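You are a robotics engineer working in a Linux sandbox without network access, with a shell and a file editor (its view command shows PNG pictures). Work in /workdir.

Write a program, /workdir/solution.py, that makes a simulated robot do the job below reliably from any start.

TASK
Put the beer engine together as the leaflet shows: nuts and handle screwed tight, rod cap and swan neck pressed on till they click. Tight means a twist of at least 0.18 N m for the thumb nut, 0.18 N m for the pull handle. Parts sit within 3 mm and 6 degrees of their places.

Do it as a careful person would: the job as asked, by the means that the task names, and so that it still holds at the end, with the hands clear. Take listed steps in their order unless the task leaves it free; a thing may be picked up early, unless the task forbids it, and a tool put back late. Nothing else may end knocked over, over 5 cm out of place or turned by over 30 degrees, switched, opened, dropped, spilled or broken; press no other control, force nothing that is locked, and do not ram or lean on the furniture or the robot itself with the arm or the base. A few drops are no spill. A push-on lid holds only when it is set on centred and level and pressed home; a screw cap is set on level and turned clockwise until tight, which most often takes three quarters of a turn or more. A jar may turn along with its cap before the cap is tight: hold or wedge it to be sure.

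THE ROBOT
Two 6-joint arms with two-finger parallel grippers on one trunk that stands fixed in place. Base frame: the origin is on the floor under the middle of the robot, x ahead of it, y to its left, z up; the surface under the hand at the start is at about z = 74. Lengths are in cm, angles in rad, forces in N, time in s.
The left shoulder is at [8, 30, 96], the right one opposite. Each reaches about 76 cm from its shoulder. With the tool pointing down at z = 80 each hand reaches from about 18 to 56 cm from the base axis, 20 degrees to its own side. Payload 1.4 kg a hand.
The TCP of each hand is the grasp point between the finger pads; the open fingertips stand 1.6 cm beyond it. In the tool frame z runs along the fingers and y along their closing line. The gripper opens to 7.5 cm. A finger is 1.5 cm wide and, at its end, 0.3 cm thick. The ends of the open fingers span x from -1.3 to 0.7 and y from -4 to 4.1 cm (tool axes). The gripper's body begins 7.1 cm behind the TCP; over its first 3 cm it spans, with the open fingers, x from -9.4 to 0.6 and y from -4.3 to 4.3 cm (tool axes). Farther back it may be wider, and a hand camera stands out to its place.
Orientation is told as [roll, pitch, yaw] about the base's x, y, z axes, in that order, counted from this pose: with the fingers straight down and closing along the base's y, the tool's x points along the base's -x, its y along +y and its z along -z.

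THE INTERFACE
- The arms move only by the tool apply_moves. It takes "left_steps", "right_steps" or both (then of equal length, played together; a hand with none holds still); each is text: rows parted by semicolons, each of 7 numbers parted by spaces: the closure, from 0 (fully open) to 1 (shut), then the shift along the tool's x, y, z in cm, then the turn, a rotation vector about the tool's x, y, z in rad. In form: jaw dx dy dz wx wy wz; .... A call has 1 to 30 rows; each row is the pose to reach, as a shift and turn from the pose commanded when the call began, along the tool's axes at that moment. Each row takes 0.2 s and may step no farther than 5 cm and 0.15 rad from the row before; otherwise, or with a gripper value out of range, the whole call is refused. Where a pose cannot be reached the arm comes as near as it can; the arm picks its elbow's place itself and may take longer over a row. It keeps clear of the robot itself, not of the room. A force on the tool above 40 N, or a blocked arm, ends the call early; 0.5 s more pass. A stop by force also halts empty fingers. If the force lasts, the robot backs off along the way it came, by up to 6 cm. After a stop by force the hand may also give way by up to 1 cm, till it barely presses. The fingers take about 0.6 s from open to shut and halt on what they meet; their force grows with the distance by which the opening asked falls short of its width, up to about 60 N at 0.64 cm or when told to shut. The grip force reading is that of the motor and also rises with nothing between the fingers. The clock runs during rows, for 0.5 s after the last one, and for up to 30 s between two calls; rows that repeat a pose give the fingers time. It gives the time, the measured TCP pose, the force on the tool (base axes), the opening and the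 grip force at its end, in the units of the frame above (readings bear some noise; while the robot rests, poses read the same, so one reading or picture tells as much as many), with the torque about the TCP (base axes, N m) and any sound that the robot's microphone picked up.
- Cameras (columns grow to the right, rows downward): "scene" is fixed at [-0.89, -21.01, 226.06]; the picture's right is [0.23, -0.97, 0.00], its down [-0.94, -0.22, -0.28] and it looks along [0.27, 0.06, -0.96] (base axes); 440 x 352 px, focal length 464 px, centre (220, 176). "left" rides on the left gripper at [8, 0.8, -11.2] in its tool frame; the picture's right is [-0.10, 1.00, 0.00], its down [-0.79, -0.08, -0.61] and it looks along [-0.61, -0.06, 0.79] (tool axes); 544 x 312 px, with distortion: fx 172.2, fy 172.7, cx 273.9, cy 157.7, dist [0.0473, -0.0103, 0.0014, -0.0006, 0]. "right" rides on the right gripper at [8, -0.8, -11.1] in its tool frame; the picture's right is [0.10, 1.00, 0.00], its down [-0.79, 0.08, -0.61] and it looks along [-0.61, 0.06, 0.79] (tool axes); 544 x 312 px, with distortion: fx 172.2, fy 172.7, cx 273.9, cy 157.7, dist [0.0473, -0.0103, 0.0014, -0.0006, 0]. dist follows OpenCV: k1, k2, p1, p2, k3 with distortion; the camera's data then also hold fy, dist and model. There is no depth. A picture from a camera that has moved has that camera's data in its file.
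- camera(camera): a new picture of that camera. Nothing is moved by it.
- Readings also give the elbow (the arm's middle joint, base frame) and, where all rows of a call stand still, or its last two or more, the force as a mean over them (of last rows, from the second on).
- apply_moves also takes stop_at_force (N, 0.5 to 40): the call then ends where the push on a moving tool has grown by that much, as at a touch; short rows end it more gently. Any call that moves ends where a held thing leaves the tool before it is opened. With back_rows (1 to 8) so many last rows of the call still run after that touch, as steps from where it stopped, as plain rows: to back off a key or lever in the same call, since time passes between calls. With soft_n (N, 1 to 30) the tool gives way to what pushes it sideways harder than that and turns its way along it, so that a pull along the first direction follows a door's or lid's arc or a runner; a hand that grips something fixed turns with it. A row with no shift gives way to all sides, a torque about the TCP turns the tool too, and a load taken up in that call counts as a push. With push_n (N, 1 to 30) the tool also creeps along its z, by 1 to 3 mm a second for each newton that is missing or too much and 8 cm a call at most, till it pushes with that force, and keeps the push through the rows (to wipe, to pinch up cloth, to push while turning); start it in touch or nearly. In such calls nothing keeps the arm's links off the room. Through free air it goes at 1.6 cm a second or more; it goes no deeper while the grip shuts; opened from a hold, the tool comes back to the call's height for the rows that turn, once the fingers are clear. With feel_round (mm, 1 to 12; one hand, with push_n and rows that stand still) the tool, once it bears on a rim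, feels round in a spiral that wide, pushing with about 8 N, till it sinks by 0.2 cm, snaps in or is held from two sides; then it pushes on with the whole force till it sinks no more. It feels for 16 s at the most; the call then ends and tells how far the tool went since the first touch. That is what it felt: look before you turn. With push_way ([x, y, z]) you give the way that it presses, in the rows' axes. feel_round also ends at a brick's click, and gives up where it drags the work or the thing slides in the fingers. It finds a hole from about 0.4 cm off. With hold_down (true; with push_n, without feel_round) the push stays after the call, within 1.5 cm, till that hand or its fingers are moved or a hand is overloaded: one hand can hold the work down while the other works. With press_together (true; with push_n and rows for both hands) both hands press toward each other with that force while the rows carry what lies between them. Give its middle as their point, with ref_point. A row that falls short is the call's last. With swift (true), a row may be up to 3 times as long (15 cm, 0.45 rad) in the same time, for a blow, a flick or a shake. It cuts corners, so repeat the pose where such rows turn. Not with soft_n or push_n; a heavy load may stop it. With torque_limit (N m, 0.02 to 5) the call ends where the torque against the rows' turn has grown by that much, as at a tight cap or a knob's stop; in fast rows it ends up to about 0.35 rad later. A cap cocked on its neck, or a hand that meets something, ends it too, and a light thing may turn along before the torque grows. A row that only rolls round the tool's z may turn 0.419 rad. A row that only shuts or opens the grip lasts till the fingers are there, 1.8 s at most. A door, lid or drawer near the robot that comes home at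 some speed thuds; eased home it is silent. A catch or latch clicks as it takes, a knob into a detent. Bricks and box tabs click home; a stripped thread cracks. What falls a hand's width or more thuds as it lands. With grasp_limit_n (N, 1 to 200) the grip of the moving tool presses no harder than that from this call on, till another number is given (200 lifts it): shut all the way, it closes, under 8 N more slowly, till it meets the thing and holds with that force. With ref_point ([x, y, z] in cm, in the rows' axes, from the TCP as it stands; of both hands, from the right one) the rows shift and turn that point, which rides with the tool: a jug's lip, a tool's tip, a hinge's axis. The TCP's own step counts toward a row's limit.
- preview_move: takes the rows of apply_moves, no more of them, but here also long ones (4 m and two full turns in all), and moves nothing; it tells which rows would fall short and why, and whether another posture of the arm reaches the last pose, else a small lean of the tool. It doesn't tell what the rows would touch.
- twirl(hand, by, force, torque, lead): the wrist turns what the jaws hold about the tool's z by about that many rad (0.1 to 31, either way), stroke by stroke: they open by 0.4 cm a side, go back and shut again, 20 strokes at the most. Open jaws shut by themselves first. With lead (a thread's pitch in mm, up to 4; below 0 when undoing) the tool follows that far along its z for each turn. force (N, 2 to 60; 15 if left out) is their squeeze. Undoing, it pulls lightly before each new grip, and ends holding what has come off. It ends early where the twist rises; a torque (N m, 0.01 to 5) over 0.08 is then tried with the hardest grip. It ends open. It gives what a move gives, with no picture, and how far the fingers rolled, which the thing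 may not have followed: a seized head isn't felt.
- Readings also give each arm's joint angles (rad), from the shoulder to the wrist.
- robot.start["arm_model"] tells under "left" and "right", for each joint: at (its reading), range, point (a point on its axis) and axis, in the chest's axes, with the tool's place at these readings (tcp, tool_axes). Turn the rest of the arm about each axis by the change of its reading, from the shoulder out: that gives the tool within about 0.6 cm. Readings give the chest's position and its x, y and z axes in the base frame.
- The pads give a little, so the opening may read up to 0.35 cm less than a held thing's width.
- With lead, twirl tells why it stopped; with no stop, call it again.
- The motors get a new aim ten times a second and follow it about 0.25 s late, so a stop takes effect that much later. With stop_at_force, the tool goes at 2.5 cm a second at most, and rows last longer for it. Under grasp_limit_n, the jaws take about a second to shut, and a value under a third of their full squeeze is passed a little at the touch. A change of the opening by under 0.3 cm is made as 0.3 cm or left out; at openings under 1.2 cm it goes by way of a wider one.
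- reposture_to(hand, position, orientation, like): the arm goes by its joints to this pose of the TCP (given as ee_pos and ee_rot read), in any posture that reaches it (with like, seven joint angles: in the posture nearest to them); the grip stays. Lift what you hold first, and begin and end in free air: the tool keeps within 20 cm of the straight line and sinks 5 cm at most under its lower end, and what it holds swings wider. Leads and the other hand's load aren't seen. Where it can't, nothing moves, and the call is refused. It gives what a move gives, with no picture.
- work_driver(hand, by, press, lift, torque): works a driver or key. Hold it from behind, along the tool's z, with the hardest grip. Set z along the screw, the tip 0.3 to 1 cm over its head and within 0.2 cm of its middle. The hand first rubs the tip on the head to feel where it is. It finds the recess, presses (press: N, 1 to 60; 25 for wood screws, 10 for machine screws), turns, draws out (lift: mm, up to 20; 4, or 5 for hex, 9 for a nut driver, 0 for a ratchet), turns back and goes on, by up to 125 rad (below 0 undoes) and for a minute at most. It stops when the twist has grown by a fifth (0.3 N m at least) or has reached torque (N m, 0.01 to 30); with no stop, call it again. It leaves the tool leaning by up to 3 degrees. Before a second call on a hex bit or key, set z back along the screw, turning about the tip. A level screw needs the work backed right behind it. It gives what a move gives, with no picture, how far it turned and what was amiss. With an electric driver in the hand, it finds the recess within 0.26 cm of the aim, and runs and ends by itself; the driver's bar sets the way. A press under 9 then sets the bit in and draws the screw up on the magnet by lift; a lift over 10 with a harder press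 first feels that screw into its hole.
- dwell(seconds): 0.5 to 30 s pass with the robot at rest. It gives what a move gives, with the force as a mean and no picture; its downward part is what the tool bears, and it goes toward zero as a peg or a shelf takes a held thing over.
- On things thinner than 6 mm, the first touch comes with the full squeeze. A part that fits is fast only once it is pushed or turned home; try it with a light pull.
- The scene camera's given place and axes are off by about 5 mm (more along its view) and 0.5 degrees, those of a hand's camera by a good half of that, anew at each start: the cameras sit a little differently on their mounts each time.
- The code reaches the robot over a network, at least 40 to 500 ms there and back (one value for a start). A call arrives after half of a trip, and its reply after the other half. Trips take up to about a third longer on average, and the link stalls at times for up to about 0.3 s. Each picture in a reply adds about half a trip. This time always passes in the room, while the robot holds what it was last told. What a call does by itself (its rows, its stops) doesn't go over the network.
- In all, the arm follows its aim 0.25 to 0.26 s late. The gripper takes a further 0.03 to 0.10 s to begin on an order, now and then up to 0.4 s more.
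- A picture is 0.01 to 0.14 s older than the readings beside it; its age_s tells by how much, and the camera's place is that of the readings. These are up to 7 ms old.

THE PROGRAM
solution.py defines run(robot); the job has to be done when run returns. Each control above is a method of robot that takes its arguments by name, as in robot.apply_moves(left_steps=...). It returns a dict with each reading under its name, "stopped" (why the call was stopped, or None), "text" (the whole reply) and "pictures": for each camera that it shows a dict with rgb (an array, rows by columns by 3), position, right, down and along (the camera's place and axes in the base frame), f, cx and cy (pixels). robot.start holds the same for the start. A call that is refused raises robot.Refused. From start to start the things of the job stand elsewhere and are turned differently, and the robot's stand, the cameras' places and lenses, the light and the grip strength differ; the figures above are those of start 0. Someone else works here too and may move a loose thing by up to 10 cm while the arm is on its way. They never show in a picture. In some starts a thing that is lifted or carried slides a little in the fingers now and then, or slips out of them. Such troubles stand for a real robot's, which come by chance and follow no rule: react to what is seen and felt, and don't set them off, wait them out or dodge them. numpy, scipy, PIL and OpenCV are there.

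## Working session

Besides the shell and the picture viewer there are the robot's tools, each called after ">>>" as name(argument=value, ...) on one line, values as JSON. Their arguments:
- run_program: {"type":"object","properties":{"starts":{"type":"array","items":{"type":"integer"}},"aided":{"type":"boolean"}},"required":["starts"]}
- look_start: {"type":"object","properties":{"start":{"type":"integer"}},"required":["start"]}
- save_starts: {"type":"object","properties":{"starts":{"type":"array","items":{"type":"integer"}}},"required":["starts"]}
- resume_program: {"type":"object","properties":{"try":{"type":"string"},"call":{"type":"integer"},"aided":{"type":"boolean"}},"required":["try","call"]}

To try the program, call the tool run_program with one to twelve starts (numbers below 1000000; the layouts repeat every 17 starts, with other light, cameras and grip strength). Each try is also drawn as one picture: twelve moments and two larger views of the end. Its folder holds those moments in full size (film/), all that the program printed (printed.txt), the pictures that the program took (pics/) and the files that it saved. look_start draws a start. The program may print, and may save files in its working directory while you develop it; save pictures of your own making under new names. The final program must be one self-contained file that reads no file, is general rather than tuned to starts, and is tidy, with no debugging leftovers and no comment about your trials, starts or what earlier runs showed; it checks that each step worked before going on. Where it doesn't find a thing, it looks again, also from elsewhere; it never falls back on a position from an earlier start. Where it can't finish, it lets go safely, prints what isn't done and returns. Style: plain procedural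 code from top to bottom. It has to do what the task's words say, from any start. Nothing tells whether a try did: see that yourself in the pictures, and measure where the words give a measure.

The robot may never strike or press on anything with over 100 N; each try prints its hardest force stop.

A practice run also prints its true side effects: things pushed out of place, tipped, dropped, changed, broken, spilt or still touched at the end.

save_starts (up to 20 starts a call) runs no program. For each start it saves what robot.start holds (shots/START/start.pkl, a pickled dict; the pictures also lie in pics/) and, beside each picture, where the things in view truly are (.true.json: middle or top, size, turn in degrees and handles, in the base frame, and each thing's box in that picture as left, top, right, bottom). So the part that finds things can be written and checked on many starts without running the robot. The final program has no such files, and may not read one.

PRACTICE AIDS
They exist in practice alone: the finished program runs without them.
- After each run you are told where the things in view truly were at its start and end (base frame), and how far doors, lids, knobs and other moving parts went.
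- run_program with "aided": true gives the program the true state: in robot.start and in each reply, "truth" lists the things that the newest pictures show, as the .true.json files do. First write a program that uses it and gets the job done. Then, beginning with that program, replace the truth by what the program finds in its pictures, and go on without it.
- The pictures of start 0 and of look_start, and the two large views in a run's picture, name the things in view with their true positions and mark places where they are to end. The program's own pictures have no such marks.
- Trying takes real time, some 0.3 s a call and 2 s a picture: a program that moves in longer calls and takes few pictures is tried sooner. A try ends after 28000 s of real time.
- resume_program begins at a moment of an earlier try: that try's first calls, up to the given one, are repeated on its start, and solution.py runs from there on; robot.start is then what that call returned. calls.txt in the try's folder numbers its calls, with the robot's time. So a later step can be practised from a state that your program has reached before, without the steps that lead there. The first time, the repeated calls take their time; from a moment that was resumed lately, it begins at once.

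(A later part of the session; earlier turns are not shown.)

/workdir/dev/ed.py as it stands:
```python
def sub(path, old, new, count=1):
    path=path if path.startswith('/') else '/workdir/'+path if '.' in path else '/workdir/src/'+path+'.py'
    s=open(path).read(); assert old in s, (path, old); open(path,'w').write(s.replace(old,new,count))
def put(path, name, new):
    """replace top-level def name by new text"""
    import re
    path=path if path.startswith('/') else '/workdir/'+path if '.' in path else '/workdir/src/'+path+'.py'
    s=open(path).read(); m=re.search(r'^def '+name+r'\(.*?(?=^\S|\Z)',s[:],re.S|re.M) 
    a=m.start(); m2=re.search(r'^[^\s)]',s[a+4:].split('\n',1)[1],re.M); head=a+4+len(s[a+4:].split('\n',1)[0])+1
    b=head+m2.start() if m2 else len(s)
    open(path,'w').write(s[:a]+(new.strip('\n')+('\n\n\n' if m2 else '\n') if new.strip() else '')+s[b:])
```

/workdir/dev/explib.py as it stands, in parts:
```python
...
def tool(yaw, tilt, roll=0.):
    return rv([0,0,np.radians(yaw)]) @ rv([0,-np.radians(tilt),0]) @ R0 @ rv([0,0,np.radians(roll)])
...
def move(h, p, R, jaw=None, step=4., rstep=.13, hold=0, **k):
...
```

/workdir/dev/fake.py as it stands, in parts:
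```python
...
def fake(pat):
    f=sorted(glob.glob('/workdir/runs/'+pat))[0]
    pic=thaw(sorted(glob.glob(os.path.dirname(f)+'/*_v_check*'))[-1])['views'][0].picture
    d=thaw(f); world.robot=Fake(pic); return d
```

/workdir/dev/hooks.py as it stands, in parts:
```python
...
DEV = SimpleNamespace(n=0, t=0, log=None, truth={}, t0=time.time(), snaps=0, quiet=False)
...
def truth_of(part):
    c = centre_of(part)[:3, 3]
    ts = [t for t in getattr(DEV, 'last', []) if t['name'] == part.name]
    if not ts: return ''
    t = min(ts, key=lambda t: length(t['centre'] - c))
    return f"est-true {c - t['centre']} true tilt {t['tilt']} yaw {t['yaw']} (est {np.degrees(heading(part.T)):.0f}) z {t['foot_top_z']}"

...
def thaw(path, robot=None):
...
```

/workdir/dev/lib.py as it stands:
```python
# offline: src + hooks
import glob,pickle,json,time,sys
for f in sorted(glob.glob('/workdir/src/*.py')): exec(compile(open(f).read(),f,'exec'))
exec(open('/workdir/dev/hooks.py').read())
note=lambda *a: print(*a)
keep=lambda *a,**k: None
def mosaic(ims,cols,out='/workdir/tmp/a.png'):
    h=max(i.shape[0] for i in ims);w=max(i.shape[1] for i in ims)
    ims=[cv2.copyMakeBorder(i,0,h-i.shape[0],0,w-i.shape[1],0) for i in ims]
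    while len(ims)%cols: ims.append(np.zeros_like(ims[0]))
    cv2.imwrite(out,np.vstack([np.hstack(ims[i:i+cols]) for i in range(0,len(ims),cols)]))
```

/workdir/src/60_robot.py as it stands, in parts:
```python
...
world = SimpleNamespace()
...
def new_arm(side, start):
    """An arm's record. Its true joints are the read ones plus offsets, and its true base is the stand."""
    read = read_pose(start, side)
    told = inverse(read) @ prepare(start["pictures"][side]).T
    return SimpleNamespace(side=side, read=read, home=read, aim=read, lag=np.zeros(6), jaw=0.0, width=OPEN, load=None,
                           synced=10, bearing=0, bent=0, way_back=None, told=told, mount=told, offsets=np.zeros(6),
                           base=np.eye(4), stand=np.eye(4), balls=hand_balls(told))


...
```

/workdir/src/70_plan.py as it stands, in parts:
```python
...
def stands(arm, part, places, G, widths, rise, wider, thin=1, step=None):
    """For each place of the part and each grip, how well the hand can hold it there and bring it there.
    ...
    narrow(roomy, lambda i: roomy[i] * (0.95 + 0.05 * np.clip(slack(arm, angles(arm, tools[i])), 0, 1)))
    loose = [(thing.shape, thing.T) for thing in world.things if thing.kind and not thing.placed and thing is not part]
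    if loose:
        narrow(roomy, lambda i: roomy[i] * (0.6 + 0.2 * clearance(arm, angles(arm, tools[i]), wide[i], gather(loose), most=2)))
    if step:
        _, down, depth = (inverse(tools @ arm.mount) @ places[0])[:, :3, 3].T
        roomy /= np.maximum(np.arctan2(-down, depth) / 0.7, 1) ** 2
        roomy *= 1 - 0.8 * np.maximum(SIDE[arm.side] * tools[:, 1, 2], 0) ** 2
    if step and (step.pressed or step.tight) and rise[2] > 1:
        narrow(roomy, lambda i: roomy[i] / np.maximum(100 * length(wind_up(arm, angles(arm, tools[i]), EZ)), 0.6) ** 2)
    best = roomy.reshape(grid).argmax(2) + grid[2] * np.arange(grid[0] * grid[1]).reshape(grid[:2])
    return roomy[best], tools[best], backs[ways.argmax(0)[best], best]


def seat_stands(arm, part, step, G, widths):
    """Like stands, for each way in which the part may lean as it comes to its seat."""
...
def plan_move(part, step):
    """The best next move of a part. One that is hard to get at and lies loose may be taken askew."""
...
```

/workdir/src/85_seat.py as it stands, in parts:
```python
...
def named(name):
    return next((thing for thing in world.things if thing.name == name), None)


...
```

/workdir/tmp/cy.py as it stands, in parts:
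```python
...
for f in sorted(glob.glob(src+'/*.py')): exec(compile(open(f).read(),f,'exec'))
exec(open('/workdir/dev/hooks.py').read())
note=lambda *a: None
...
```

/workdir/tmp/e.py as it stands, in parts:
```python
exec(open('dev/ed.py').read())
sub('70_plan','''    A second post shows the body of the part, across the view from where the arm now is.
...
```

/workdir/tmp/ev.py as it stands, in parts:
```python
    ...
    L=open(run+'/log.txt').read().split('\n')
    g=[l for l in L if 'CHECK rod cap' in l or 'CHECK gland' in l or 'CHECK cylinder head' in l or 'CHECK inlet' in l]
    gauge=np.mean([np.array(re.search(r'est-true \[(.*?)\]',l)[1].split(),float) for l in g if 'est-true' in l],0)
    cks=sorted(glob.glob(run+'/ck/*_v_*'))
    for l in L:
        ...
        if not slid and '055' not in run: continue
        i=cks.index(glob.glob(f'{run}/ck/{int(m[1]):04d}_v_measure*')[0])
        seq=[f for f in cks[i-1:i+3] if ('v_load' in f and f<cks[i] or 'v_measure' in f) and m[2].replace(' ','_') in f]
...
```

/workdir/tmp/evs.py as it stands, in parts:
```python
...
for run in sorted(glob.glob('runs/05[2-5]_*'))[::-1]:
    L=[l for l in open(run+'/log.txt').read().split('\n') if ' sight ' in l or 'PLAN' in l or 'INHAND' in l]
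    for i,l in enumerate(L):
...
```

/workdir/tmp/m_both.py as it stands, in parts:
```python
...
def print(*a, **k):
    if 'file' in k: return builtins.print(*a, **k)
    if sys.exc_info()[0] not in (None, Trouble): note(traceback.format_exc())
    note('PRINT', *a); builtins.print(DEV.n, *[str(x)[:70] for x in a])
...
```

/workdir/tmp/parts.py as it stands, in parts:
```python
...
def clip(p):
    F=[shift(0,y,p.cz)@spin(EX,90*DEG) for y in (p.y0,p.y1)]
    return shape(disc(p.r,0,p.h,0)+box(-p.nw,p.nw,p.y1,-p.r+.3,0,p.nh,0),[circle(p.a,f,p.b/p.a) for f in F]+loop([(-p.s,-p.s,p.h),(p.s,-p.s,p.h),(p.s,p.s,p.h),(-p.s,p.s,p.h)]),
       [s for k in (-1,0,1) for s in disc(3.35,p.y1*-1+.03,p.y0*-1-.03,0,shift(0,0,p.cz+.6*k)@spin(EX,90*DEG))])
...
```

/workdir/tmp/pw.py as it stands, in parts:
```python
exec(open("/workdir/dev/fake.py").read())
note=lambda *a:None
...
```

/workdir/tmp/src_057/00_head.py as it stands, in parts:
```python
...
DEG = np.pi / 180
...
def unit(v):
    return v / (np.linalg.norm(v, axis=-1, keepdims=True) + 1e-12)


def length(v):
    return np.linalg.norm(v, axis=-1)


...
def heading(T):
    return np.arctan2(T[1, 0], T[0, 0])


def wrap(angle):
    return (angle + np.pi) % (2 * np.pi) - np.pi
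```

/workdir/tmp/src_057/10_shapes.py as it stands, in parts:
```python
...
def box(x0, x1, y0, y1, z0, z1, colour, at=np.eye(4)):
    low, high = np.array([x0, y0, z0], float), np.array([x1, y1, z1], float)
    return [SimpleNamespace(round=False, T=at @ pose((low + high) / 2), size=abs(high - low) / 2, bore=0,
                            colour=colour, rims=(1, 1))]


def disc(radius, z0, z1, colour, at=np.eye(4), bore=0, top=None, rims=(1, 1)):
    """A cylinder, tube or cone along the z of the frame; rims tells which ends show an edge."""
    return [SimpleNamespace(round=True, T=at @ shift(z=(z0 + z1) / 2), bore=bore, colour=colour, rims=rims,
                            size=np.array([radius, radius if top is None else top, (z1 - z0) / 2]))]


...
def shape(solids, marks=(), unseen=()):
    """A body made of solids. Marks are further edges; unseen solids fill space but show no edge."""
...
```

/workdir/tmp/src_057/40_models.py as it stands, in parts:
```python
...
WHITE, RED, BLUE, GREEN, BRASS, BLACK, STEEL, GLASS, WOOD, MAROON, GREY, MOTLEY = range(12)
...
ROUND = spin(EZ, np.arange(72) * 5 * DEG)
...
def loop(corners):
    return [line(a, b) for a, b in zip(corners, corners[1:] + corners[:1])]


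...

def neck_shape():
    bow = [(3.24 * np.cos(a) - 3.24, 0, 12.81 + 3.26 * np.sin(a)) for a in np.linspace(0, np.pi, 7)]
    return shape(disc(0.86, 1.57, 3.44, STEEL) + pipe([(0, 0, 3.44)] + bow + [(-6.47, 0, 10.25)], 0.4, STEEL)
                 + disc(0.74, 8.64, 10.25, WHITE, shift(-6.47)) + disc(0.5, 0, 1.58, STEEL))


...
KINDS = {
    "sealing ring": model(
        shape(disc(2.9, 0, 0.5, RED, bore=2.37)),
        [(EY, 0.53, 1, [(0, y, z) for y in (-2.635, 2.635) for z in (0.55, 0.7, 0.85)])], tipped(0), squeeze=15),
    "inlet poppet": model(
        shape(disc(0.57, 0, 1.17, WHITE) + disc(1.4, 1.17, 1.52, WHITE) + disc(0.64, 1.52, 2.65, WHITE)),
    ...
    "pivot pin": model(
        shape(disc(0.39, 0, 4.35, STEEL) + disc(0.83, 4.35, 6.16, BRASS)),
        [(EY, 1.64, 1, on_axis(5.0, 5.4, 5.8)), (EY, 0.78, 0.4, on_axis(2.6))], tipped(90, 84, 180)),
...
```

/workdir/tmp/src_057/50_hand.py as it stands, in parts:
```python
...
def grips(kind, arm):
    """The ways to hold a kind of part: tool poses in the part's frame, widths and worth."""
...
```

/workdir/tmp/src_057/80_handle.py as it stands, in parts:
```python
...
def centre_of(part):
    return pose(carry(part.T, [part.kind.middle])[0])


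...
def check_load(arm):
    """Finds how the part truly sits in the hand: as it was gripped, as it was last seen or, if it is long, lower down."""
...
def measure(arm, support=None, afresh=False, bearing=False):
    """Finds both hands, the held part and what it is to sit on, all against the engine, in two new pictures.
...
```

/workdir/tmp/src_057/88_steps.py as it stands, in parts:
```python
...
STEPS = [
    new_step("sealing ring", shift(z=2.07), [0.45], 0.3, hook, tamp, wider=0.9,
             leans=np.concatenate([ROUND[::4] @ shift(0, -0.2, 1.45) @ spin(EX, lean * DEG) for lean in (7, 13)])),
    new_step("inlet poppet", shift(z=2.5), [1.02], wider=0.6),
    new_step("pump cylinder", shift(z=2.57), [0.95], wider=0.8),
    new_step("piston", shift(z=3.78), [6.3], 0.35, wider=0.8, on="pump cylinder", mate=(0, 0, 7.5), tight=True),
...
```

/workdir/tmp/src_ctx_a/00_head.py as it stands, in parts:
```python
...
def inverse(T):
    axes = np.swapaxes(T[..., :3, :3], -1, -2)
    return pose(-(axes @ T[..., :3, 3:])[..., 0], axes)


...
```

```bash
cd /workdir && cat > tmp/ps.py <<'E'
exec(open('dev/lib.py').read())
for run in sorted(glob.glob('runs/05[0-7]_*')):
    fs=sorted(glob.glob(f'{run}/ck/*_v_measure_pivot*'))
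    if not fs: continue
    try: d=thaw(fs[0])
    except Exception as e: continue
    part=d['part']; arm=d['views'][0].arm; G=part.move.G
    eye=(G@arm.mount)[:3,3]; v=eye-np.array([0,0,4.35])
    t=[t for t in DEV.last if t['name']==part.name]
    print(run[5:],len(fs),arm.side[0],G[:3,3].round(2)[[0,2]],'tilt',round(np.degrees(np.arctan2(G[0,2],-G[2,2]))),'view',round(np.degrees(np.arctan2(v[0],v[2]))),round(np.degrees(np.arctan2(v[1],v[2]))),'eng',world.engine[:2,3].round(0),round(np.degrees(heading(world.engine))), 'toolz',d['views'][0].tool[:3,2].round(1))
print(t)
E
OMP_NUM_THREADS=1 python3 tmp/ps.py | sed 's/start//'
```

```text
051_26 4 r [0.82 6.62] tilt -50 view 14 -3 eng [62. -3.] -90 toolz [ 0.6  0.7 -0.2]
052_18 5 r [0.82 6.62] tilt -50 view 15 -3 eng [52. 18.] -90 toolz [ 0.7  0.7 -0.3]
052_22 7 r [0.82 6.62] tilt -50 view 15 -3 eng [62. -2.] -90 toolz [ 0.6  0.7 -0.2]
052_23 13 r [0.82 6.62] tilt -50 view 14 -3 eng [57.  8.] -90 toolz [ 0.6  0.7 -0.4]
052_25 5 r [0.82 6.62] tilt -50 view 15 -2 eng [63.  7.] -90 toolz [ 0.6  0.8 -0.2]
052_30 12 r [0.82 6.62] tilt -50 view 16 -3 eng [57.  7.] -90 toolz [ 0.6  0.7 -0.3]
052_34 5 r [0.82 6.62] tilt -50 view 15 -3 eng [ 57. -13.] -90 toolz [ 0.6  0.7 -0.4]
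052_36 5 r [-1.15  5.7 ] tilt 90 view -118 -171 eng [52. 18.] -90 toolz [ 0.   1.  -0.1]
052_37 5 r [0.95 6.46] tilt -60 view 24 -2 eng [62.  6.] -91 toolz [ 0.5  0.6 -0.6]
052_41 5 r [0.82 6.62] tilt -50 view 15 -4 eng [57. -3.] -90 toolz [ 0.7  0.7 -0.3]
052_44 5 r [0.82 6.62] tilt -50 view 16 -3 eng [58.  2.] -90 toolz [ 0.7  0.7 -0.3]
052_45 6 r [0.82 6.62] tilt -50 view 14 -3 eng [ 57. -13.] -90 toolz [ 0.7  0.6 -0.4]
052_48 12 r [0.82 6.62] tilt -50 view 15 -3 eng [62.  7.] -90 toolz [ 0.6  0.8 -0.1]
053_35 6 r [0.82 6.62] tilt -50 view 15 -3 eng [52. 18.] -90 toolz [ 0.7  0.7 -0.3]
053_38 5 r [0.82 6.62] tilt -50 view 16 -2 eng [57.  2.] -90 toolz [ 0.6  0.7 -0.3]
053_39 5 r [0.82 6.62] tilt -50 view 15 -4 eng [62. -2.] -90 toolz [ 0.6  0.7 -0.2]
053_40 12 r [0.82 6.62] tilt -50 view 15 -2 eng [57.  8.] -90 toolz [ 0.6  0.7 -0.4]
053_42 6 r [0.95 6.46] tilt -60 view 24 -4 eng [62.  8.] -90 toolz [ 0.5  0.7 -0.6]
053_46 21 r [0.82 6.62] tilt -50 view 16 -4 eng [57. -3.] -90 toolz [ 0.6  0.7 -0.3]
053_47 5 r [0.82 6.62] tilt -50 view 15 -2 eng [57.  7.] -90 toolz [ 0.6  0.7 -0.3]
053_49 11 r [0.82 6.62] tilt -50 view 14 -3 eng [ 62. -12.] -90 toolz [ 0.6  0.7 -0.4]
053_50 6 r [0.82 6.62] tilt -50 view 14 -3 eng [ 62. -13.] -90 toolz [ 0.6  0.7 -0.4]
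053_51 7 r [0.82 6.62] tilt -50 view 16 -2 eng [ 57. -12.] -90 toolz [ 0.7  0.7 -0.4]
053_53 7 r [0.82 6.62] tilt -50 view 16 -2 eng [52. 18.] -90 toolz [ 0.6  0.7 -0.3]
054_43 5 r [0.82 6.62] tilt -50 view 15 -3 eng [62. -3.] -90 toolz [ 0.7  0.7 -0.2]
054_54 4 r [0.95 6.46] tilt -60 view 25 -3 eng [62.  8.] -90 toolz [ 0.5  0.7 -0.5]
054_55 15 r [0.82 6.62] tilt -50 view 14 -3 eng [57.  3.] -90 toolz [ 0.7  0.7 -0.3]
054_56 10 r [0.82 6.62] tilt -50 view 15 -3 eng [62. -2.] -90 toolz [ 0.6  0.7 -0.2]
054_57 6 r [0.82 6.62] tilt -50 view 16 -3 eng [57.  8.] -90 toolz [ 0.6  0.7 -0.4]
054_59 4 r [0.95 6.46] tilt -60 view 24 -3 eng [62.  8.] -90 toolz [ 0.5  0.7 -0.6]
054_60 6 r [0.82 6.62] tilt -50 view 16 -3 eng [62. -3.] -90 toolz [ 0.6  0.7 -0.2]
054_61 13 r [0.82 6.62] tilt -50 view 15 -4 eng [57.  3.] -90 toolz [ 0.6  0.7 -0.3]
054_62 12 r [0.82 6.62] tilt -50 view 15 -3 eng [ 57. -12.] -90 toolz [ 0.7  0.6 -0.4]
054_65 10 r [0.82 6.62] tilt -50 view 14 -3 eng [62.  8.] -89 toolz [ 0.6  0.8 -0.2]
054_66 5 r [0.82 6.62] tilt -50 view 15 -2 eng [ 62. -12.] -90 toolz [ 0.6  0.7 -0.4]
054_67 17 r [0.82 6.62] tilt -50 view 14 -2 eng [ 62. -13.] -90 toolz [ 0.6  0.7 -0.4]
055_69 6 r [0.82 6.62] tilt -50 view 14 -3 eng [52. 18.] -90 toolz [ 0.6  0.7 -0.3]
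055_71 6 r [0.95 6.46] tilt -60 view 25 -4 eng [62.  8.] -90 toolz [ 0.5  0.7 -0.4]
055_73 5 r [0.82 6.62] tilt -50 view 15 -3 eng [62. -2.] -90 toolz [ 0.6  0.7 -0.2]
055_74 5 r [0.82 6.62] tilt -50 view 15 -3 eng [57.  8.] -90 toolz [ 0.6  0.7 -0.3]
055_76 5 r [0.95 6.46] tilt -60 view 25 -3 eng [62.  7.] -90 toolz [ 0.5  0.7 -0.6]
055_77 5 r [0.82 6.62] tilt -50 view 15 -3 eng [62. -2.] -90 toolz [ 0.6  0.7 -0.2]
055_78 6 r [0.82 6.62] tilt -50 view 16 -2 eng [57.  3.] -90 toolz [ 0.6  0.7 -0.3]
055_81 6 r [0.82 6.62] tilt -50 view 14 -3 eng [57.  7.] -90 toolz [ 0.6  0.7 -0.3]
055_82 5 r [0.82 6.62] tilt -50 view 16 -3 eng [62.  8.] -90 toolz [ 0.6  0.8 -0.2]
055_83 4 r [0.95 6.46] tilt -60 view 24 -2 eng [ 62. -13.] -90 toolz [ 0.5  0.  -0.9]
055_84 6 r [0.82 6.62] tilt -50 view 14 -2 eng [ 62. -13.] -90 toolz [ 0.7  0.7 -0.4]
057_100 52 r [0.82 6.62] tilt -50 view 15 -3 eng [ 62. -12.] -90 toolz [ 0.6  0.7 -0.4]
057_101 6 r [0.82 6.62] tilt -50 view 16 -3 eng [ 62. -13.] -90 toolz [ 0.6  0.7 -0.4]
057_85 5 r [0.82 6.62] tilt -50 view 16 -3 eng [ 57. -13.] -89 toolz [ 0.6  0.6 -0.4]
057_87 6 r [0.82 6.62] tilt -50 view 15 -3 eng [52. 18.] -90 toolz [ 0.6  0.7 -0.3]
057_88 6 r [0.95 6.46] tilt -60 view 24 -4 eng [62.  8.] -90 toolz [ 0.5  0.7 -0.5]
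057_90 8 r [0.82 6.62] tilt -50 view 15 -4 eng [62. -2.] -90 toolz [ 0.6  0.7 -0.2]
057_92 6 r [0.82 6.62] tilt -50 view 15 -2 eng [57. -3.] -90 toolz [ 0.7  0.7 -0.3]
057_93 5 r [0.95 6.46] tilt -60 view 24 -3 eng [62.  8.] -90 toolz [ 0.5  0.7 -0.6]
057_94 6 r [0.82 6.62] tilt -50 view 15 -2 eng [62. -3.] -90 toolz [ 0.6  0.7 -0.2]
057_96 6 r [0.82 6.62] tilt -50 view 15 -2 eng [ 57. -13.] -90 toolz [ 0.7  0.6 -0.4]
057_97 20 r [0.82 6.62] tilt -50 view 16 -2 eng [57. -2.] -90 toolz [ 0.7  0.7 -0.3]
057_99 111 r [0.82 6.62] tilt -50 view 16 -4 eng [62.  8.] -90 toolz [ 0.6  0.8 -0.2]
[{'name': 'pivot pin', 'centre': [55.3, -0.6, 88.5], 'size': [1.8, 1.6, 6.2], 'yaw': -90.0, 'tilt': 90, 'foot_top_z': [87.5, 89.5]}]
```

```bash
cd /workdir && cat > tmp/pg.py <<'E'
exec(open('dev/fake.py').read())
done=set()
for run in sorted(glob.glob('runs/05[2-7]_*'))[::-1]:
    n=int(run.split('start')[1])
    if n%17 in done or not glob.glob(run+'/ck/*before_10*'): continue
    done.add(n%17)
    d=fake(run[5:]+'/ck/*before_10*'); part=named('pivot pin'); step=STEPS[10]; step.support=None
    print(run[5:],n%17,world.engine[:2,3].round(0),'pin',part.T[:2,3].round(0),part.T[:3,2].round(1))
    for arm in world.arms:
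        G,w,worth=grips(part.kind,arm)
        take_=stands(arm,part,part.T[None],G,w,part.lift,1.4)[0][0]
        seat=seat_stands(arm,part,step,G,w)[0].max(0)
        tl=np.round(np.degrees(np.arctan2(G[:,0,2],-G[:,2,2]))).astype(int)
        s=''
        for t in np.unique(tl):
            i=np.flatnonzero(tl==t)
            if (seat*worth)[i].max()>0.02: s+=f' {t}:{(seat*worth)[i].max():.2f}/{(seat*worth*take_)[i].max():.2f}'
        if s: print('  ',arm.side[0],s.replace('0.','.').replace('/.00',''))
E
OMP_NUM_THREADS=1 python3 tmp/pg.py
```

```text
057_start99 14 [62.  8.] pin [ 57. -23.] [-1. -0.  0.]
   l  -60:.64 -50:.81 -40:.80 -30:.79 -20:.81 -10:.84 0:.92 10:.84 20:.79 25:.76 30:.74 35:.79 40:.81 45:.81 50:.80 55:.82 60:.83 65:.65 70:.12
   r  -60:.64/.30 -50:.81/.39 -40:.80/.35 -30:.79/.33 -20:.81 -10:.84 0:.92 10:.84 20:.79 25:.78 30:.78 35:.80 40:.81 45:.82 50:.81 55:.82 60:.83 65:.83 70:.84 80:.88 90:.76
057_start97 12 [57. -2.] pin [ 49. -33.] [-1.  0.  0.]
   l  -60:.64 -50:.81 -40:.80 -30:.79 -20:.80 -10:.83 0:.92 10:.84 20:.79 25:.79 30:.78 35:.81 40:.82 45:.82 50:.82 55:.83 60:.83 65:.83 70:.71 80:.46
   r  -70:.31/.08 -60:.68/.32 -50:.82/.39 -40:.81/.34 -30:.79/.32 -20:.81 -10:.83 0:.32 20:.52 25:.59 30:.59 35:.53 40:.51 45:.60 50:.58 55:.64 60:.66 65:.57 70:.70
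057_start96 11 [ 57. -13.] pin [ 52. -45.] [-1. -0.  0.]
   l  -60:.34 -50:.80 -40:.79 -30:.59 45:.20 50:.70 55:.81 60:.83 65:.83 70:.75 80:.53 90:.31
   r  -70:.35/.09 -60:.69/.32 -50:.82/.40 -40:.81/.35 -30:.79/.33 -20:.80 -10:.82 35:.39 40:.38 45:.47 50:.39 55:.60 60:.34 65:.61
057_start94 9 [62. -3.] pin [ 54. -32.] [-0.9  0.3  0. ]
   l  -60:.62 -50:.80 -40:.79 -30:.78 -20:.80 -10:.83 0:.92 10:.84 20:.80 25:.79 30:.79 35:.81 40:.82 45:.82 50:.82 55:.83 60:.83 65:.77 70:.52
   r  -60:.64/.30 -50:.81/.39 -40:.80/.35 -30:.79/.33 -20:.81 -10:.84 0:.69 10:.51 20:.67 25:.72 30:.73 35:.76 40:.74 45:.80 50:.80 55:.81 60:.83 65:.78 70:.84 80:.55
057_start93 8 [62.  8.] pin [ 70. -22.] [-1.   0.2  0. ]
   l  -60:.64 -50:.81 -40:.80 -30:.79 -20:.81 -10:.84 0:.92 10:.84 20:.79 25:.79 30:.78 35:.80 40:.81 45:.81 50:.81 55:.82 60:.83 65:.61 70:.09
   r  -60:.64/.26 -50:.81/.26 -40:.80 -30:.79 -20:.81 -10:.84 0:.92 10:.83 20:.79 25:.76 30:.75 35:.80 40:.81 45:.79 50:.78 55:.82 60:.83 65:.80 70:.84 80:.88 90:.59
057_start92 7 [57. -3.] pin [ 50. -33.] [-1.   0.1  0. ]
   l  -60:.64 -50:.81 -40:.80 -30:.79 -20:.80 -10:.83 0:.91 10:.09 20:.54 25:.76 30:.78 35:.81 40:.82 45:.82 50:.82 55:.83 60:.83 65:.83 70:.65 80:.39
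   r  -70:.26/.07 -60:.68/.32 -50:.81/.39 -40:.81/.35 -30:.79/.32 -20:.81 -10:.83 0:.58 10:.35 20:.58 25:.58 30:.65 35:.65 40:.70 45:.70 50:.72 55:.73 60:.79 65:.72 70:.80 80:.45
057_start90 5 [62. -2.] pin [ 56. -31.] [-1.  -0.1  0. ]
   l  -60:.63 -50:.80 -40:.80 -30:.78 -20:.80 -10:.83 0:.92 10:.84 20:.80 25:.79 30:.78 35:.81 40:.82 45:.82 50:.82 55:.83 60:.83 65:.70 70:.42
   r  -60:.64/.30 -50:.81/.39 -40:.80/.35 -30:.79/.33 -20:.81 -10:.84 0:.70 10:.51 20:.66 25:.65 30:.66 35:.72 40:.71 45:.73 50:.72 55:.82 60:.75 65:.78 70:.83 80:.62
057_start88 3 [62.  8.] pin [ 58. -26.] [-0.9 -0.4  0. ]
   l  -60:.64 -50:.81 -40:.80 -30:.79 -20:.81 -10:.84 0:.92 10:.84 20:.79 25:.79 30:.78 35:.81 40:.81 45:.82 50:.82 55:.82 60:.83 65:.65 70:.12
   r  -60:.64/.30 -50:.81/.17 -40:.80 -30:.79 -20:.81 -10:.84 0:.92 10:.84 20:.79 25:.79 30:.78 35:.81 40:.82 45:.82 50:.82 55:.83 60:.84 65:.84 70:.84 80:.88 90:.51
057_start87 2 [52. 18.] pin [ 48. -13.] [-1.  0.  0.]
   l  -70:.36/.08 -60:.69/.31 -50:.82/.39 -40:.81/.33 -30:.79 -20:.81 -10:.83 35:.23 40:.38 45:.32 50:.46 55:.37 60:.52 65:.27
   r  -60:.64/.30 -50:.81/.40 -40:.80/.35 -30:.78/.32 50:.61 55:.82 60:.83 65:.83 70:.84 80:.89 90:.85
057_start85 0 [ 57. -13.] pin [ 58. -46.] [-0.8  0.6  0. ]
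   l  -60:.50 -50:.80 -40:.79 -30:.75 -20:.33 -10:.25 40:.45 45:.72 50:.82 55:.83 60:.84 65:.83 70:.83 80:.65 90:.51
   r  -70:.36/.09 -60:.69/.32 -50:.82/.40 -40:.81/.35 -30:.79/.33 -20:.80 -10:.82 30:.30 35:.40 40:.28 45:.31 55:.47 65:.51
057_start101 16 [ 62. -13.] pin [ 61. -47.] [-1.   0.2  0. ]
   l  -50:.58 -40:.79 -30:.77 -20:.79 -10:.59 35:.45 40:.71 45:.81 50:.82 55:.82 60:.83 65:.81 70:.64 80:.42
   r  -70:.29/.07 -60:.68/.32 -50:.81/.39 -40:.80/.35 -30:.79/.33 -20:.81 -10:.83 30:.30 35:.47 40:.55 45:.55 50:.69 55:.62 60:.68 65:.72
057_start100 15 [ 62. -12.] pin [ 60. -48.] [-1. -0.  0.]
   l  -50:.37 -40:.78 -30:.77 -20:.79 -10:.76 0:.33 30:.56 35:.69 40:.81 45:.81 50:.81 55:.82 60:.83 65:.83 70:.79 80:.48
   r  -70:.33/.08 -60:.68/.32 -50:.81/.39 -40:.80/.35 -30:.79/.33 -20:.81 -10:.83 25:.31 30:.42 35:.49 40:.42 45:.43 50:.48 55:.51 60:.46 65:.63
055_start81 13 [57.  7.] pin [ 53. -22.] [-1.   0.1  0. ]
   l  -60:.64 -50:.81 -40:.80 -30:.79 -20:.81 -10:.84 0:.92 10:.80 20:.78 25:.76 30:.73 35:.72 40:.76 45:.78 50:.76 55:.73 60:.80 65:.65 70:.12
   r  -60:.64/.30 -50:.81/.40 -40:.80/.35 -30:.79/.33 -20:.81 -10:.84 0:.87 10:.74 20:.73 25:.72 30:.73 35:.75 40:.74 45:.74 50:.81 55:.78 60:.75 65:.83 70:.80 80:.88 90:.33
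055_start78 10 [57.  3.] pin [ 52. -27.] [-1. -0.  0.]
   l  -60:.64 -50:.81 -40:.80 -30:.79 -20:.81 -10:.83 0:.20 30:.25 35:.72 40:.81 45:.81 50:.81 55:.82 60:.83 65:.64 70:.12
   r  -70:.18/.05 -60:.68/.32 -50:.82/.39 -40:.81/.35 -30:.79/.32 -20:.81 -10:.84 0:.67 10:.51 20:.61 25:.65 30:.67 35:.67 40:.70 45:.71 50:.76 55:.72 60:.74 65:.78 70:.72 80:.80 90:.36
055_start74 6 [57.  8.] pin [ 59. -25.] [-0.8 -0.6  0. ]
   l  -60:.64 -50:.81 -40:.80 -30:.79 -20:.81 -10:.84 0:.89 10:.78 20:.77 25:.76 30:.74 35:.75 40:.75 45:.77 50:.81 55:.79 60:.75 65:.68 70:.26
   r  -70:.14/.03 -60:.67/.31 -50:.82/.39 -40:.80/.35 -30:.79/.33 -20:.81 -10:.84 0:.62 10:.54 20:.68 25:.71 30:.69 35:.75 40:.74 45:.75 50:.79 55:.75 60:.80 65:.78 70:.79 80:.73 90:.73
055_start69 1 [52. 18.] pin [ 57. -19.] [-0.9  0.4  0. ]
   l  -70:.35 -60:.69 -50:.82 -40:.81/.34 -30:.79/.32 -20:.81 -10:.83 30:.28 35:.38 40:.52 45:.50 50:.57 55:.55 60:.60 65:.45
   r  -60:.64/.30 -50:.81/.39 -40:.80/.35 -30:.79/.33 -20:.81 -10:.29 35:.12 40:.71 45:.82 50:.82 55:.82 60:.83 65:.83 70:.83 80:.88 90:.85 100:.59
054_start55 4 [57.  3.] pin [ 52. -28.] [-1.  0.  0.]
   l  -60:.64 -50:.81 -40:.80 -30:.79 -20:.81 -10:.84 0:.92 10:.82 20:.79 25:.79 30:.78 35:.81 40:.81 45:.82 50:.81 55:.82 60:.83 65:.70 70:.40
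   r  -70:.27/.07 -60:.68/.32 -50:.82/.39 -40:.81/.35 -30:.79/.32 -20:.81 -10:.83 0:.47 10:.27 20:.52 25:.63 30:.58 35:.62 40:.65 45:.70 50:.68 55:.70 60:.69 65:.72 70:.78 80:.77
```

```bash
cd /workdir && cat > tmp/evp.py <<'E'
# evp.py srcdir out : replays the first measurements of the pin
import glob,pickle,json,time,sys
for f in sorted(glob.glob(sys.argv[1]+'/*.py')): exec(compile(open(f).read(),f,'exec'))
exec(open('/workdir/dev/hooks.py').read())
note=snap=keep=lambda *a,**k: None
out=open(sys.argv[2],'w')
for run in sorted(glob.glob('runs/05[3-7]_*'))[::-1]:
    L=open(run+'/log.txt').read().split('\n')
    g=[l for l in L if 'CHECK rod cap' in l or 'CHECK gland' in l or 'CHECK cylinder head' in l or 'CHECK inlet' in l]
    if not g: continue
    gauge=np.mean([np.array(re.search(r'est-true \[(.*?)\]',l)[1].split(),float) for l in g if 'est-true' in l],0)
    cks=sorted(glob.glob(run+'/ck/*_v_*'))
    for l in L:
        m=re.match(r'\[(\d+) .*INHAND (pivot pin) \[(.*?)\] \[(.*?)\]',l)
        if not m: continue
        i=cks.index(glob.glob(f'{run}/ck/{int(m[1]):04d}_v_measure*')[0])
        seq=[f for f in cks[i-1:i+5] if ('v_load' in f and f<cks[i] or 'v_measure' in f) and m[2].replace(' ','_') in f]
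        st=None; first=True
        for f in seq:
            d=thaw(f); part,views=d['part'],d['views']; arm=views[0].arm; E=world.engine[:3,:3].T
            part.kind=KINDS[part.name]; part.shape=part.kind.shape
            pics={v.arm.side:v.picture for v in views}
            call=lambda n,camera: {'pictures':pics}
            if st is None: part.in_hand=inverse(part.move.G)
            else: part.in_hand,part.score=st[:2]
            if 'v_load' in f:
                check_load(arm); check_load(arm); st=part.in_hand,part.score; continue
            for a_,s in zip(world.arms,[a.base for a in world.arms] if first else st[2]): a_.stand=s
            r=measure(arm,d['support'],afresh=first,bearing=arm.bearing>0); first=False
            st=part.in_hand,part.score,[a.stand for a in world.arms]
            t=[t for t in DEV.last if t['name']==part.name]
            if not t: continue
            t=t[0]
            yaw=np.degrees(wrap(2*(np.arctan2(part.T[1,2],part.T[0,2])-np.radians(t['yaw']+90)))/2)
            print(json.dumps([run[5:],DEV.n,arm.width,(E@(centre_of(part)[:3,3]-t['centre']-gauge)).tolist(),float(np.degrees(np.arccos(min(part.T[2,2],1))))-t['tilt'],yaw,t['yaw'],r.scores.tolist(),r.counts.tolist(),round(np.degrees(np.arctan2(part.move.G[0,2],-part.move.G[2,2]))),t['foot_top_z']]),file=out,flush=True)
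        break
E
rm -rf tmp/sA tmp/sB; cp -r src tmp/sA; cp -r src tmp/sB; python3 - <<'E'
p='tmp/sB/40_models.py'; s=open(p).read()
s=s.replace('''def neck_shape():''','''def pin_shape():
    near, far = ([(0.92 * np.cos(a), 0.92 * np.sin(a), z) for a in np.arange(6) * 60 * DEG] for z in (4.35, 6.16))
    knob = [solid for at in ROUND[:36:12] for solid in box(-0.46, 0.46, -0.8, 0.8, 4.35, 6.16, BRASS, at)]
    return shape(disc(0.39, 0, 4.35, STEEL), loop(near) + loop(far) + list(map(line, near, far)), knob)


def neck_shape():''').replace("shape(disc(0.39, 0, 4.35, STEEL) + disc(0.83, 4.35, 6.16, BRASS))","pin_shape()")
open(p,'w').write(s)
E
export OMP_NUM_THREADS=1; time (python3 tmp/evp.py tmp/sA tmp/pA.jsonl & python3 tmp/evp.py tmp/sB tmp/pB.jsonl; wait); head -c 900 tmp/pA.jsonl; wc -l tmp/p[AB].jsonl
```

```text
["057_start99", 820, 1.67, [0.12220576765753396, -0.04492912978684348, -0.16548377720909266], -0.16379658316267864, 0.7766361971749084, -90.0, [0.49292771031184346, 0.16890717493909738, 0.32507585304247266, 0.3487011789573632], [1044, 26, 804, 76], -50, [87.5, 89.5]]
["057_start99", 823, 1.67, [0.3597550722423662, -0.1541575144307073, -0.08705825606786541], 0.7262317643972409, -0.22331258889145814, -93.0, [0.49975536707964846, 0.28298205505724316, 0.3242609534989863, 0.3051308675974063], [1013, 26, 805, 68], -50, [87.8, 89.9]]
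["057_start99", 826, 1.67, [0.40426643919115757, -0.11839004010497434, -0.09117689076487331], 0.6911601323887595, 0.8023454652273526, -91.0, [0.5119980028520144, 0.23418010625077312, 0.31990814279703345, 0.32363128871433716], [1056, 26, 805, 68], -50, [87.8, 89.9]]
["057_start99", 832, 1.67, [0.671167914051578, 0.005161233912623697, -0.08151173253834806], 0.8480288   227 tmp/pA.jsonl
   227 tmp/pB.jsonl
   454 total
real	2m32.292s
user	4m6.930s
sys	0m52.291s
```

```bash
cd /workdir && cat > tmp/evpc.py <<'E'
import json,sys,numpy as np
for f in sys.argv[1:]:
    R=[json.loads(l) for l in open(f)]
    for tl in (-50,-60):
      for lo,hi in ((0,1.58),(1.58,3)):
        Q=[r for r in R if r[9]==tl and lo<r[2]<=hi]
        if not Q: continue
        e=np.array([r[3]+[r[4],r[5]] for r in Q]); sc=np.array([r[7] for r in Q])
        tip=np.stack([e[:,0]+0*e[:,4],e[:,2]+3.08*np.radians(e[:,3])],1)
        print(f,tl,lo,len(Q),'mean',e.mean(0).round(2),'sd',e.std(0).round(2),'sc',sc.mean(0).round(2)[[1,3]])
print(sorted({r[0]:r[2] for r in R}.values()))
E
python3 tmp/evpc.py tmp/pA.jsonl tmp/pB.jsonl
```

```text
tmp/pA.jsonl -50 1.58 190 mean [ 0.08  0.02 -0.04  1.11  1.78] sd [0.15 0.18 0.06 1.18 3.31] sc [0.25 0.33]
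tmp/pA.jsonl -60 1.58 37 mean [ 0.03 -0.04 -0.03  0.73  1.35] sd [0.07 0.05 0.06 0.84 1.06] sc [0.37 0.42]
tmp/pB.jsonl -50 1.58 190 mean [ 0.05 -0.   -0.04  0.83  2.52] sd [0.11 0.14 0.06 0.85 3.39] sc [0.3  0.33]
tmp/pB.jsonl -60 1.58 37 mean [ 0.04 -0.05 -0.04  0.81  1.15] sd [0.06 0.06 0.06 0.78 0.97] sc [0.34 0.4 ]
[1.66, 1.66, 1.66, 1.66, 1.66, 1.66, 1.66, 1.66, 1.66, 1.66, 1.66, 1.67, 1.67, 1.67, 1.67, 1.67, 1.67, 1.67, 1.67, 1.67, 1.67, 1.67, 1.67, 1.67, 1.67, 1.67, 1.67, 1.67, 1.67, 1.67, 1.67, 1.67, 1.67, 1.67, 1.67, 1.68, 1.68, 1.68, 1.68, 1.68, 1.68, 1.68, 1.68, 1.69, 1.71, 1.72]
```

```bash
cd /workdir && rm -rf tmp/sC tmp/sD; cp -r tmp/sB tmp/sC; cp -r src tmp/sD; sed -i 's/(0.92 \* np.cos(a), 0.92 \* np.sin(a), z)/(0.92 * np.sin(a), 0.92 * np.cos(a), z)/; s/box(-0.46, 0.46, -0.8, 0.8, 4.35/box(-0.8, 0.8, -0.46, 0.46, 4.35/' tmp/sC/40_models.py; sed -i 's/disc(0.83, 4.35, 6.16/disc(0.87, 4.35, 6.16/' tmp/sD/40_models.py; export OMP_NUM_THREADS=1; (python3 tmp/evp.py tmp/sC tmp/pC.jsonl & python3 tmp/evp.py tmp/sD tmp/pD.jsonl; wait); python3 tmp/evpc.py tmp/pC.jsonl tmp/pD.jsonl | head -4
```

```text
tmp/pC.jsonl -50 1.58 190 mean [ 0.09  0.01 -0.04  1.12  1.8 ] sd [0.18 0.2  0.07 1.21 3.2 ] sc [0.16 0.3 ]
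tmp/pC.jsonl -60 1.58 37 mean [-0.01 -0.04 -0.08  0.52  1.44] sd [0.16 0.12 0.15 1.44 1.23] sc [0.22 0.36]
tmp/pD.jsonl -50 1.58 190 mean [ 0.09  0.03 -0.04  1.18  1.54] sd [0.16 0.22 0.07 1.21 3.36] sc [0.2  0.34]
tmp/pD.jsonl -60 1.58 37 mean [ 0.03 -0.06 -0.03  0.78  1.33] sd [0.07 0.08 0.06 0.88 1.05] sc [0.36 0.4 ]
```

```bash
cd /workdir && python3 - <<'E'
exec(open('dev/ed.py').read())
sub('70_plan','''    if step and (step.pressed or step.tight) and rise[2] > 1:
''','''    if step and rise[2] < 1:  # The camera cannot tell where a pin points that it sees end-on.
        roomy *= np.clip(length(np.cross(unit((tools @ arm.mount - places[0])[:, :3, 3]), unit(rise))) / 0.3, 0.4, 1) ** 2
    elif step and (step.pressed or step.tight):
''')
E
cat > tmp/pg2.py <<'E'
exec(open('dev/fake.py').read())
import time
done=[]
for run in sorted(glob.glob('runs/05[2-7]_*'))[::-1]:
    n=int(run.split('start')[1])
    if done.count(n%17)>1 or not glob.glob(run+'/ck/*before_10*'): continue
    done.append(n%17)
    d=fake(run[5:]+'/ck/*before_10*'); part=named('pivot pin'); step=STEPS[10]; step.support=None
    t=time.time(); m=plan_move(part,step)
    print(n%17,m.arm.side[0],round(np.degrees(np.arctan2(m.G[0,2],-m.G[2,2]))),m.final,round(m.score,2),round(time.time()-t),end=' | ',flush=True)
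E
OMP_NUM_THREADS=1 python3 tmp/pg2.py
```

```text
PLAN pivot pin right score 0.30 final True width 1.64 tilt 56 az 53 G [0.95 0.   6.46]
14 r -60 True 0.3 3 | PLAN pivot pin right score 0.32 final True width 1.64 tilt 30 az 0 G [0.95 0.   6.46]
12 r -60 True 0.32 4 | PLAN pivot pin right score 0.32 final True width 1.64 tilt 30 az 0 G [0.95 0.   6.46]
11 r -60 True 0.32 0 | PLAN pivot pin right score 0.30 final True width 1.64 tilt 31 az 17 G [0.95 0.   6.46]
9 r -60 True 0.3 3 | PLAN pivot pin right score 0.26 final True width 1.64 tilt 56 az 53 G [0.95 0.   6.46]
8 r -60 True 0.26 3 | PLAN pivot pin right score 0.32 final True width 1.64 tilt 30 az 0 G [0.95 0.   6.46]
7 r -60 True 0.32 1 | PLAN pivot pin right score 0.30 final True width 1.64 tilt 31 az 17 G [0.95 0.   6.46]
5 r -60 True 0.3 3 | PLAN pivot pin right score 0.30 final True width 1.64 tilt 56 az 53 G [0.95 0.   6.46]
3 r -60 True 0.3 3 | PLAN pivot pin left score 0.31 final True width 1.64 tilt 30 az 0 G [0.95 0.   6.46]
2 l -60 True 0.31 0 | PLAN pivot pin right score 0.32 final True width 1.64 tilt 30 az 0 G [0.95 0.   6.46]
0 r -60 True 0.32 0 | PLAN pivot pin right score 0.32 final True width 1.64 tilt 30 az 0 G [0.95 0.   6.46]
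16 r -60 True 0.32 0 | PLAN pivot pin right score 0.32 final True width 1.64 tilt 30 az 0 G [0.95 0.   6.46]
15 r -60 True 0.32 0 | PLAN pivot pin right score 0.32 final True width 1.64 tilt 30 az 0 G [0.95 0.   6.46]
16 r -60 True 0.32 0 | PLAN pivot pin right score 0.32 final True width 1.64 tilt 30 az 0 G [0.95 0.   6.46]
15 r -60 True 0.32 0 | PLAN pivot pin right score 0.30 final True width 1.64 tilt 56 az 53 G [0.95 0.   6.46]
14 r -60 True 0.3 3 | PLAN pivot pin right score 0.30 final True width 1.64 tilt 56 az 53 G [0.95 0.   6.46]
13 r -60 True 0.3 4 | PLAN pivot pin right score 0.32 final True width 1.64 tilt 30 az 0 G [0.95 0.   6.46]
10 r -60 True 0.32 1 | PLAN pivot pin right score 0.30 final True width 1.64 tilt 31 az 17 G [0.95 0.   6.46]
9 r -60 True 0.3 3 | PLAN pivot pin right score 0.28 final True width 1.64 tilt 56 az 53 G [0.95 0.   6.46]
8 r -60 True 0.28 3 | PLAN pivot pin right score 0.31 final True width 1.64 tilt 30 az 0 G [0.95 0.   6.46]
6 r -60 True 0.31 4 | PLAN pivot pin right score 0.30 final True width 1.64 tilt 31 az 17 G [0.95 0.   6.46]
5 r -60 True 0.3 3 | PLAN pivot pin right score 0.30 final True width 1.64 tilt 56 az 53 G [0.95 0.   6.46]
3 r -60 True 0.3 3 | PLAN pivot pin right score 0.30 final True width 1.64 tilt 56 az 53 G [0.95 0.   6.46]
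1 r -60 True 0.3 4 | PLAN pivot pin right score 0.32 final True width 1.64 tilt 30 az 0 G [0.95 0.   6.46]
11 r -60 True 0.32 0 | PLAN pivot pin right score 0.32 final True width 1.64 tilt 30 az 0 G [0.95 0.   6.46]
10 r -60 True 0.32 1 | PLAN pivot pin right score 0.31 final True width 1.64 tilt 30 az 0 G [0.95 0.   6.46]
6 r -60 True 0.31 4 | PLAN pivot pin right score 0.32 final True width 1.64 tilt 30 az 0 G [0.95 0.   6.46]
4 r -60 True 0.32 4 | PLAN pivot pin left score 0.31 final True width 1.64 tilt 30 az 0 G [0.95 0.   6.46]
2 l -60 True 0.31 0 | PLAN pivot pin right score 0.32 final True width 1.64 tilt 30 az 0 G [0.95 0.   6.46]
0 r -60 True 0.32 0 | PLAN pivot pin right score 0.30 final True width 1.64 tilt 56 az 53 G [0.95 0.   6.46]
13 r -60 True 0.3 4 | PLAN pivot pin right score 0.32 final True width 1.64 tilt 30 az 0 G [0.95 0.   6.46]
12 r -60 True 0.32 4 | PLAN pivot pin right score 0.32 final True width 1.64 tilt 30 az 0 G [0.95 0.   6.46]
4 r -60 True 0.32 1 | PLAN pivot pin right score 0.30 final True width 1.64 tilt 56 az 53 G [0.95 0.   6.46]
1 r -60 True 0.3 4 | PLAN pivot pin right score 0.32 final True width 1.64 tilt 30 az 0 G [0.95 0.   6.46]
7 r -60 True 0.32 4 | 
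```

```bash
cd /workdir && grep -n "STEP 10" -A400 runs/057_start99/log.txt | grep -v "^[0-9]*-\[.*  \. " | grep -E "CHECK|Trouble|pivot pin:|FIND|find|AGAIN|STEP|merit" | cut -c1-220 | head -40
```

```text
880:[803 1737s 2622r] STEP 10 pivot pin (374, 205)
1016-[971 1951s 2909r] PRINT pivot pin: the pivot pin does not find its way in
1048-[1005 1995s 2970r] PRINT pivot pin: the right arm stopped in row 2 (right hand): the force on the tool passed its limit at 44 N (the readings are from after the stop); the commanded pose is now the measured one
1063-[1022 2033s 3016r] rank 3 pivot pin [ 38.  -26.1  74.8] tilt 90 yaw 58 merit 0.32 sure True err [-0.1  0.   0.1] true tilt 85 yaw -20.0 [0.32 0.28 0.26 0.24 0.19 0.17 0.06]
1176-[1156 2228s 3267r] PRINT pivot pin: the pivot pin does not find its way in
1191-[1173 2269s 3306r] rank 3 pivot pin [ 39.1 -26.8  74.8] tilt 90 yaw -82 merit 0.14 sure False err [-0.2 -2.   0.1] true tilt 85 yaw -159.0 [0.14 0.14 0.12 0.12 0.11 0.11 0.09]
```

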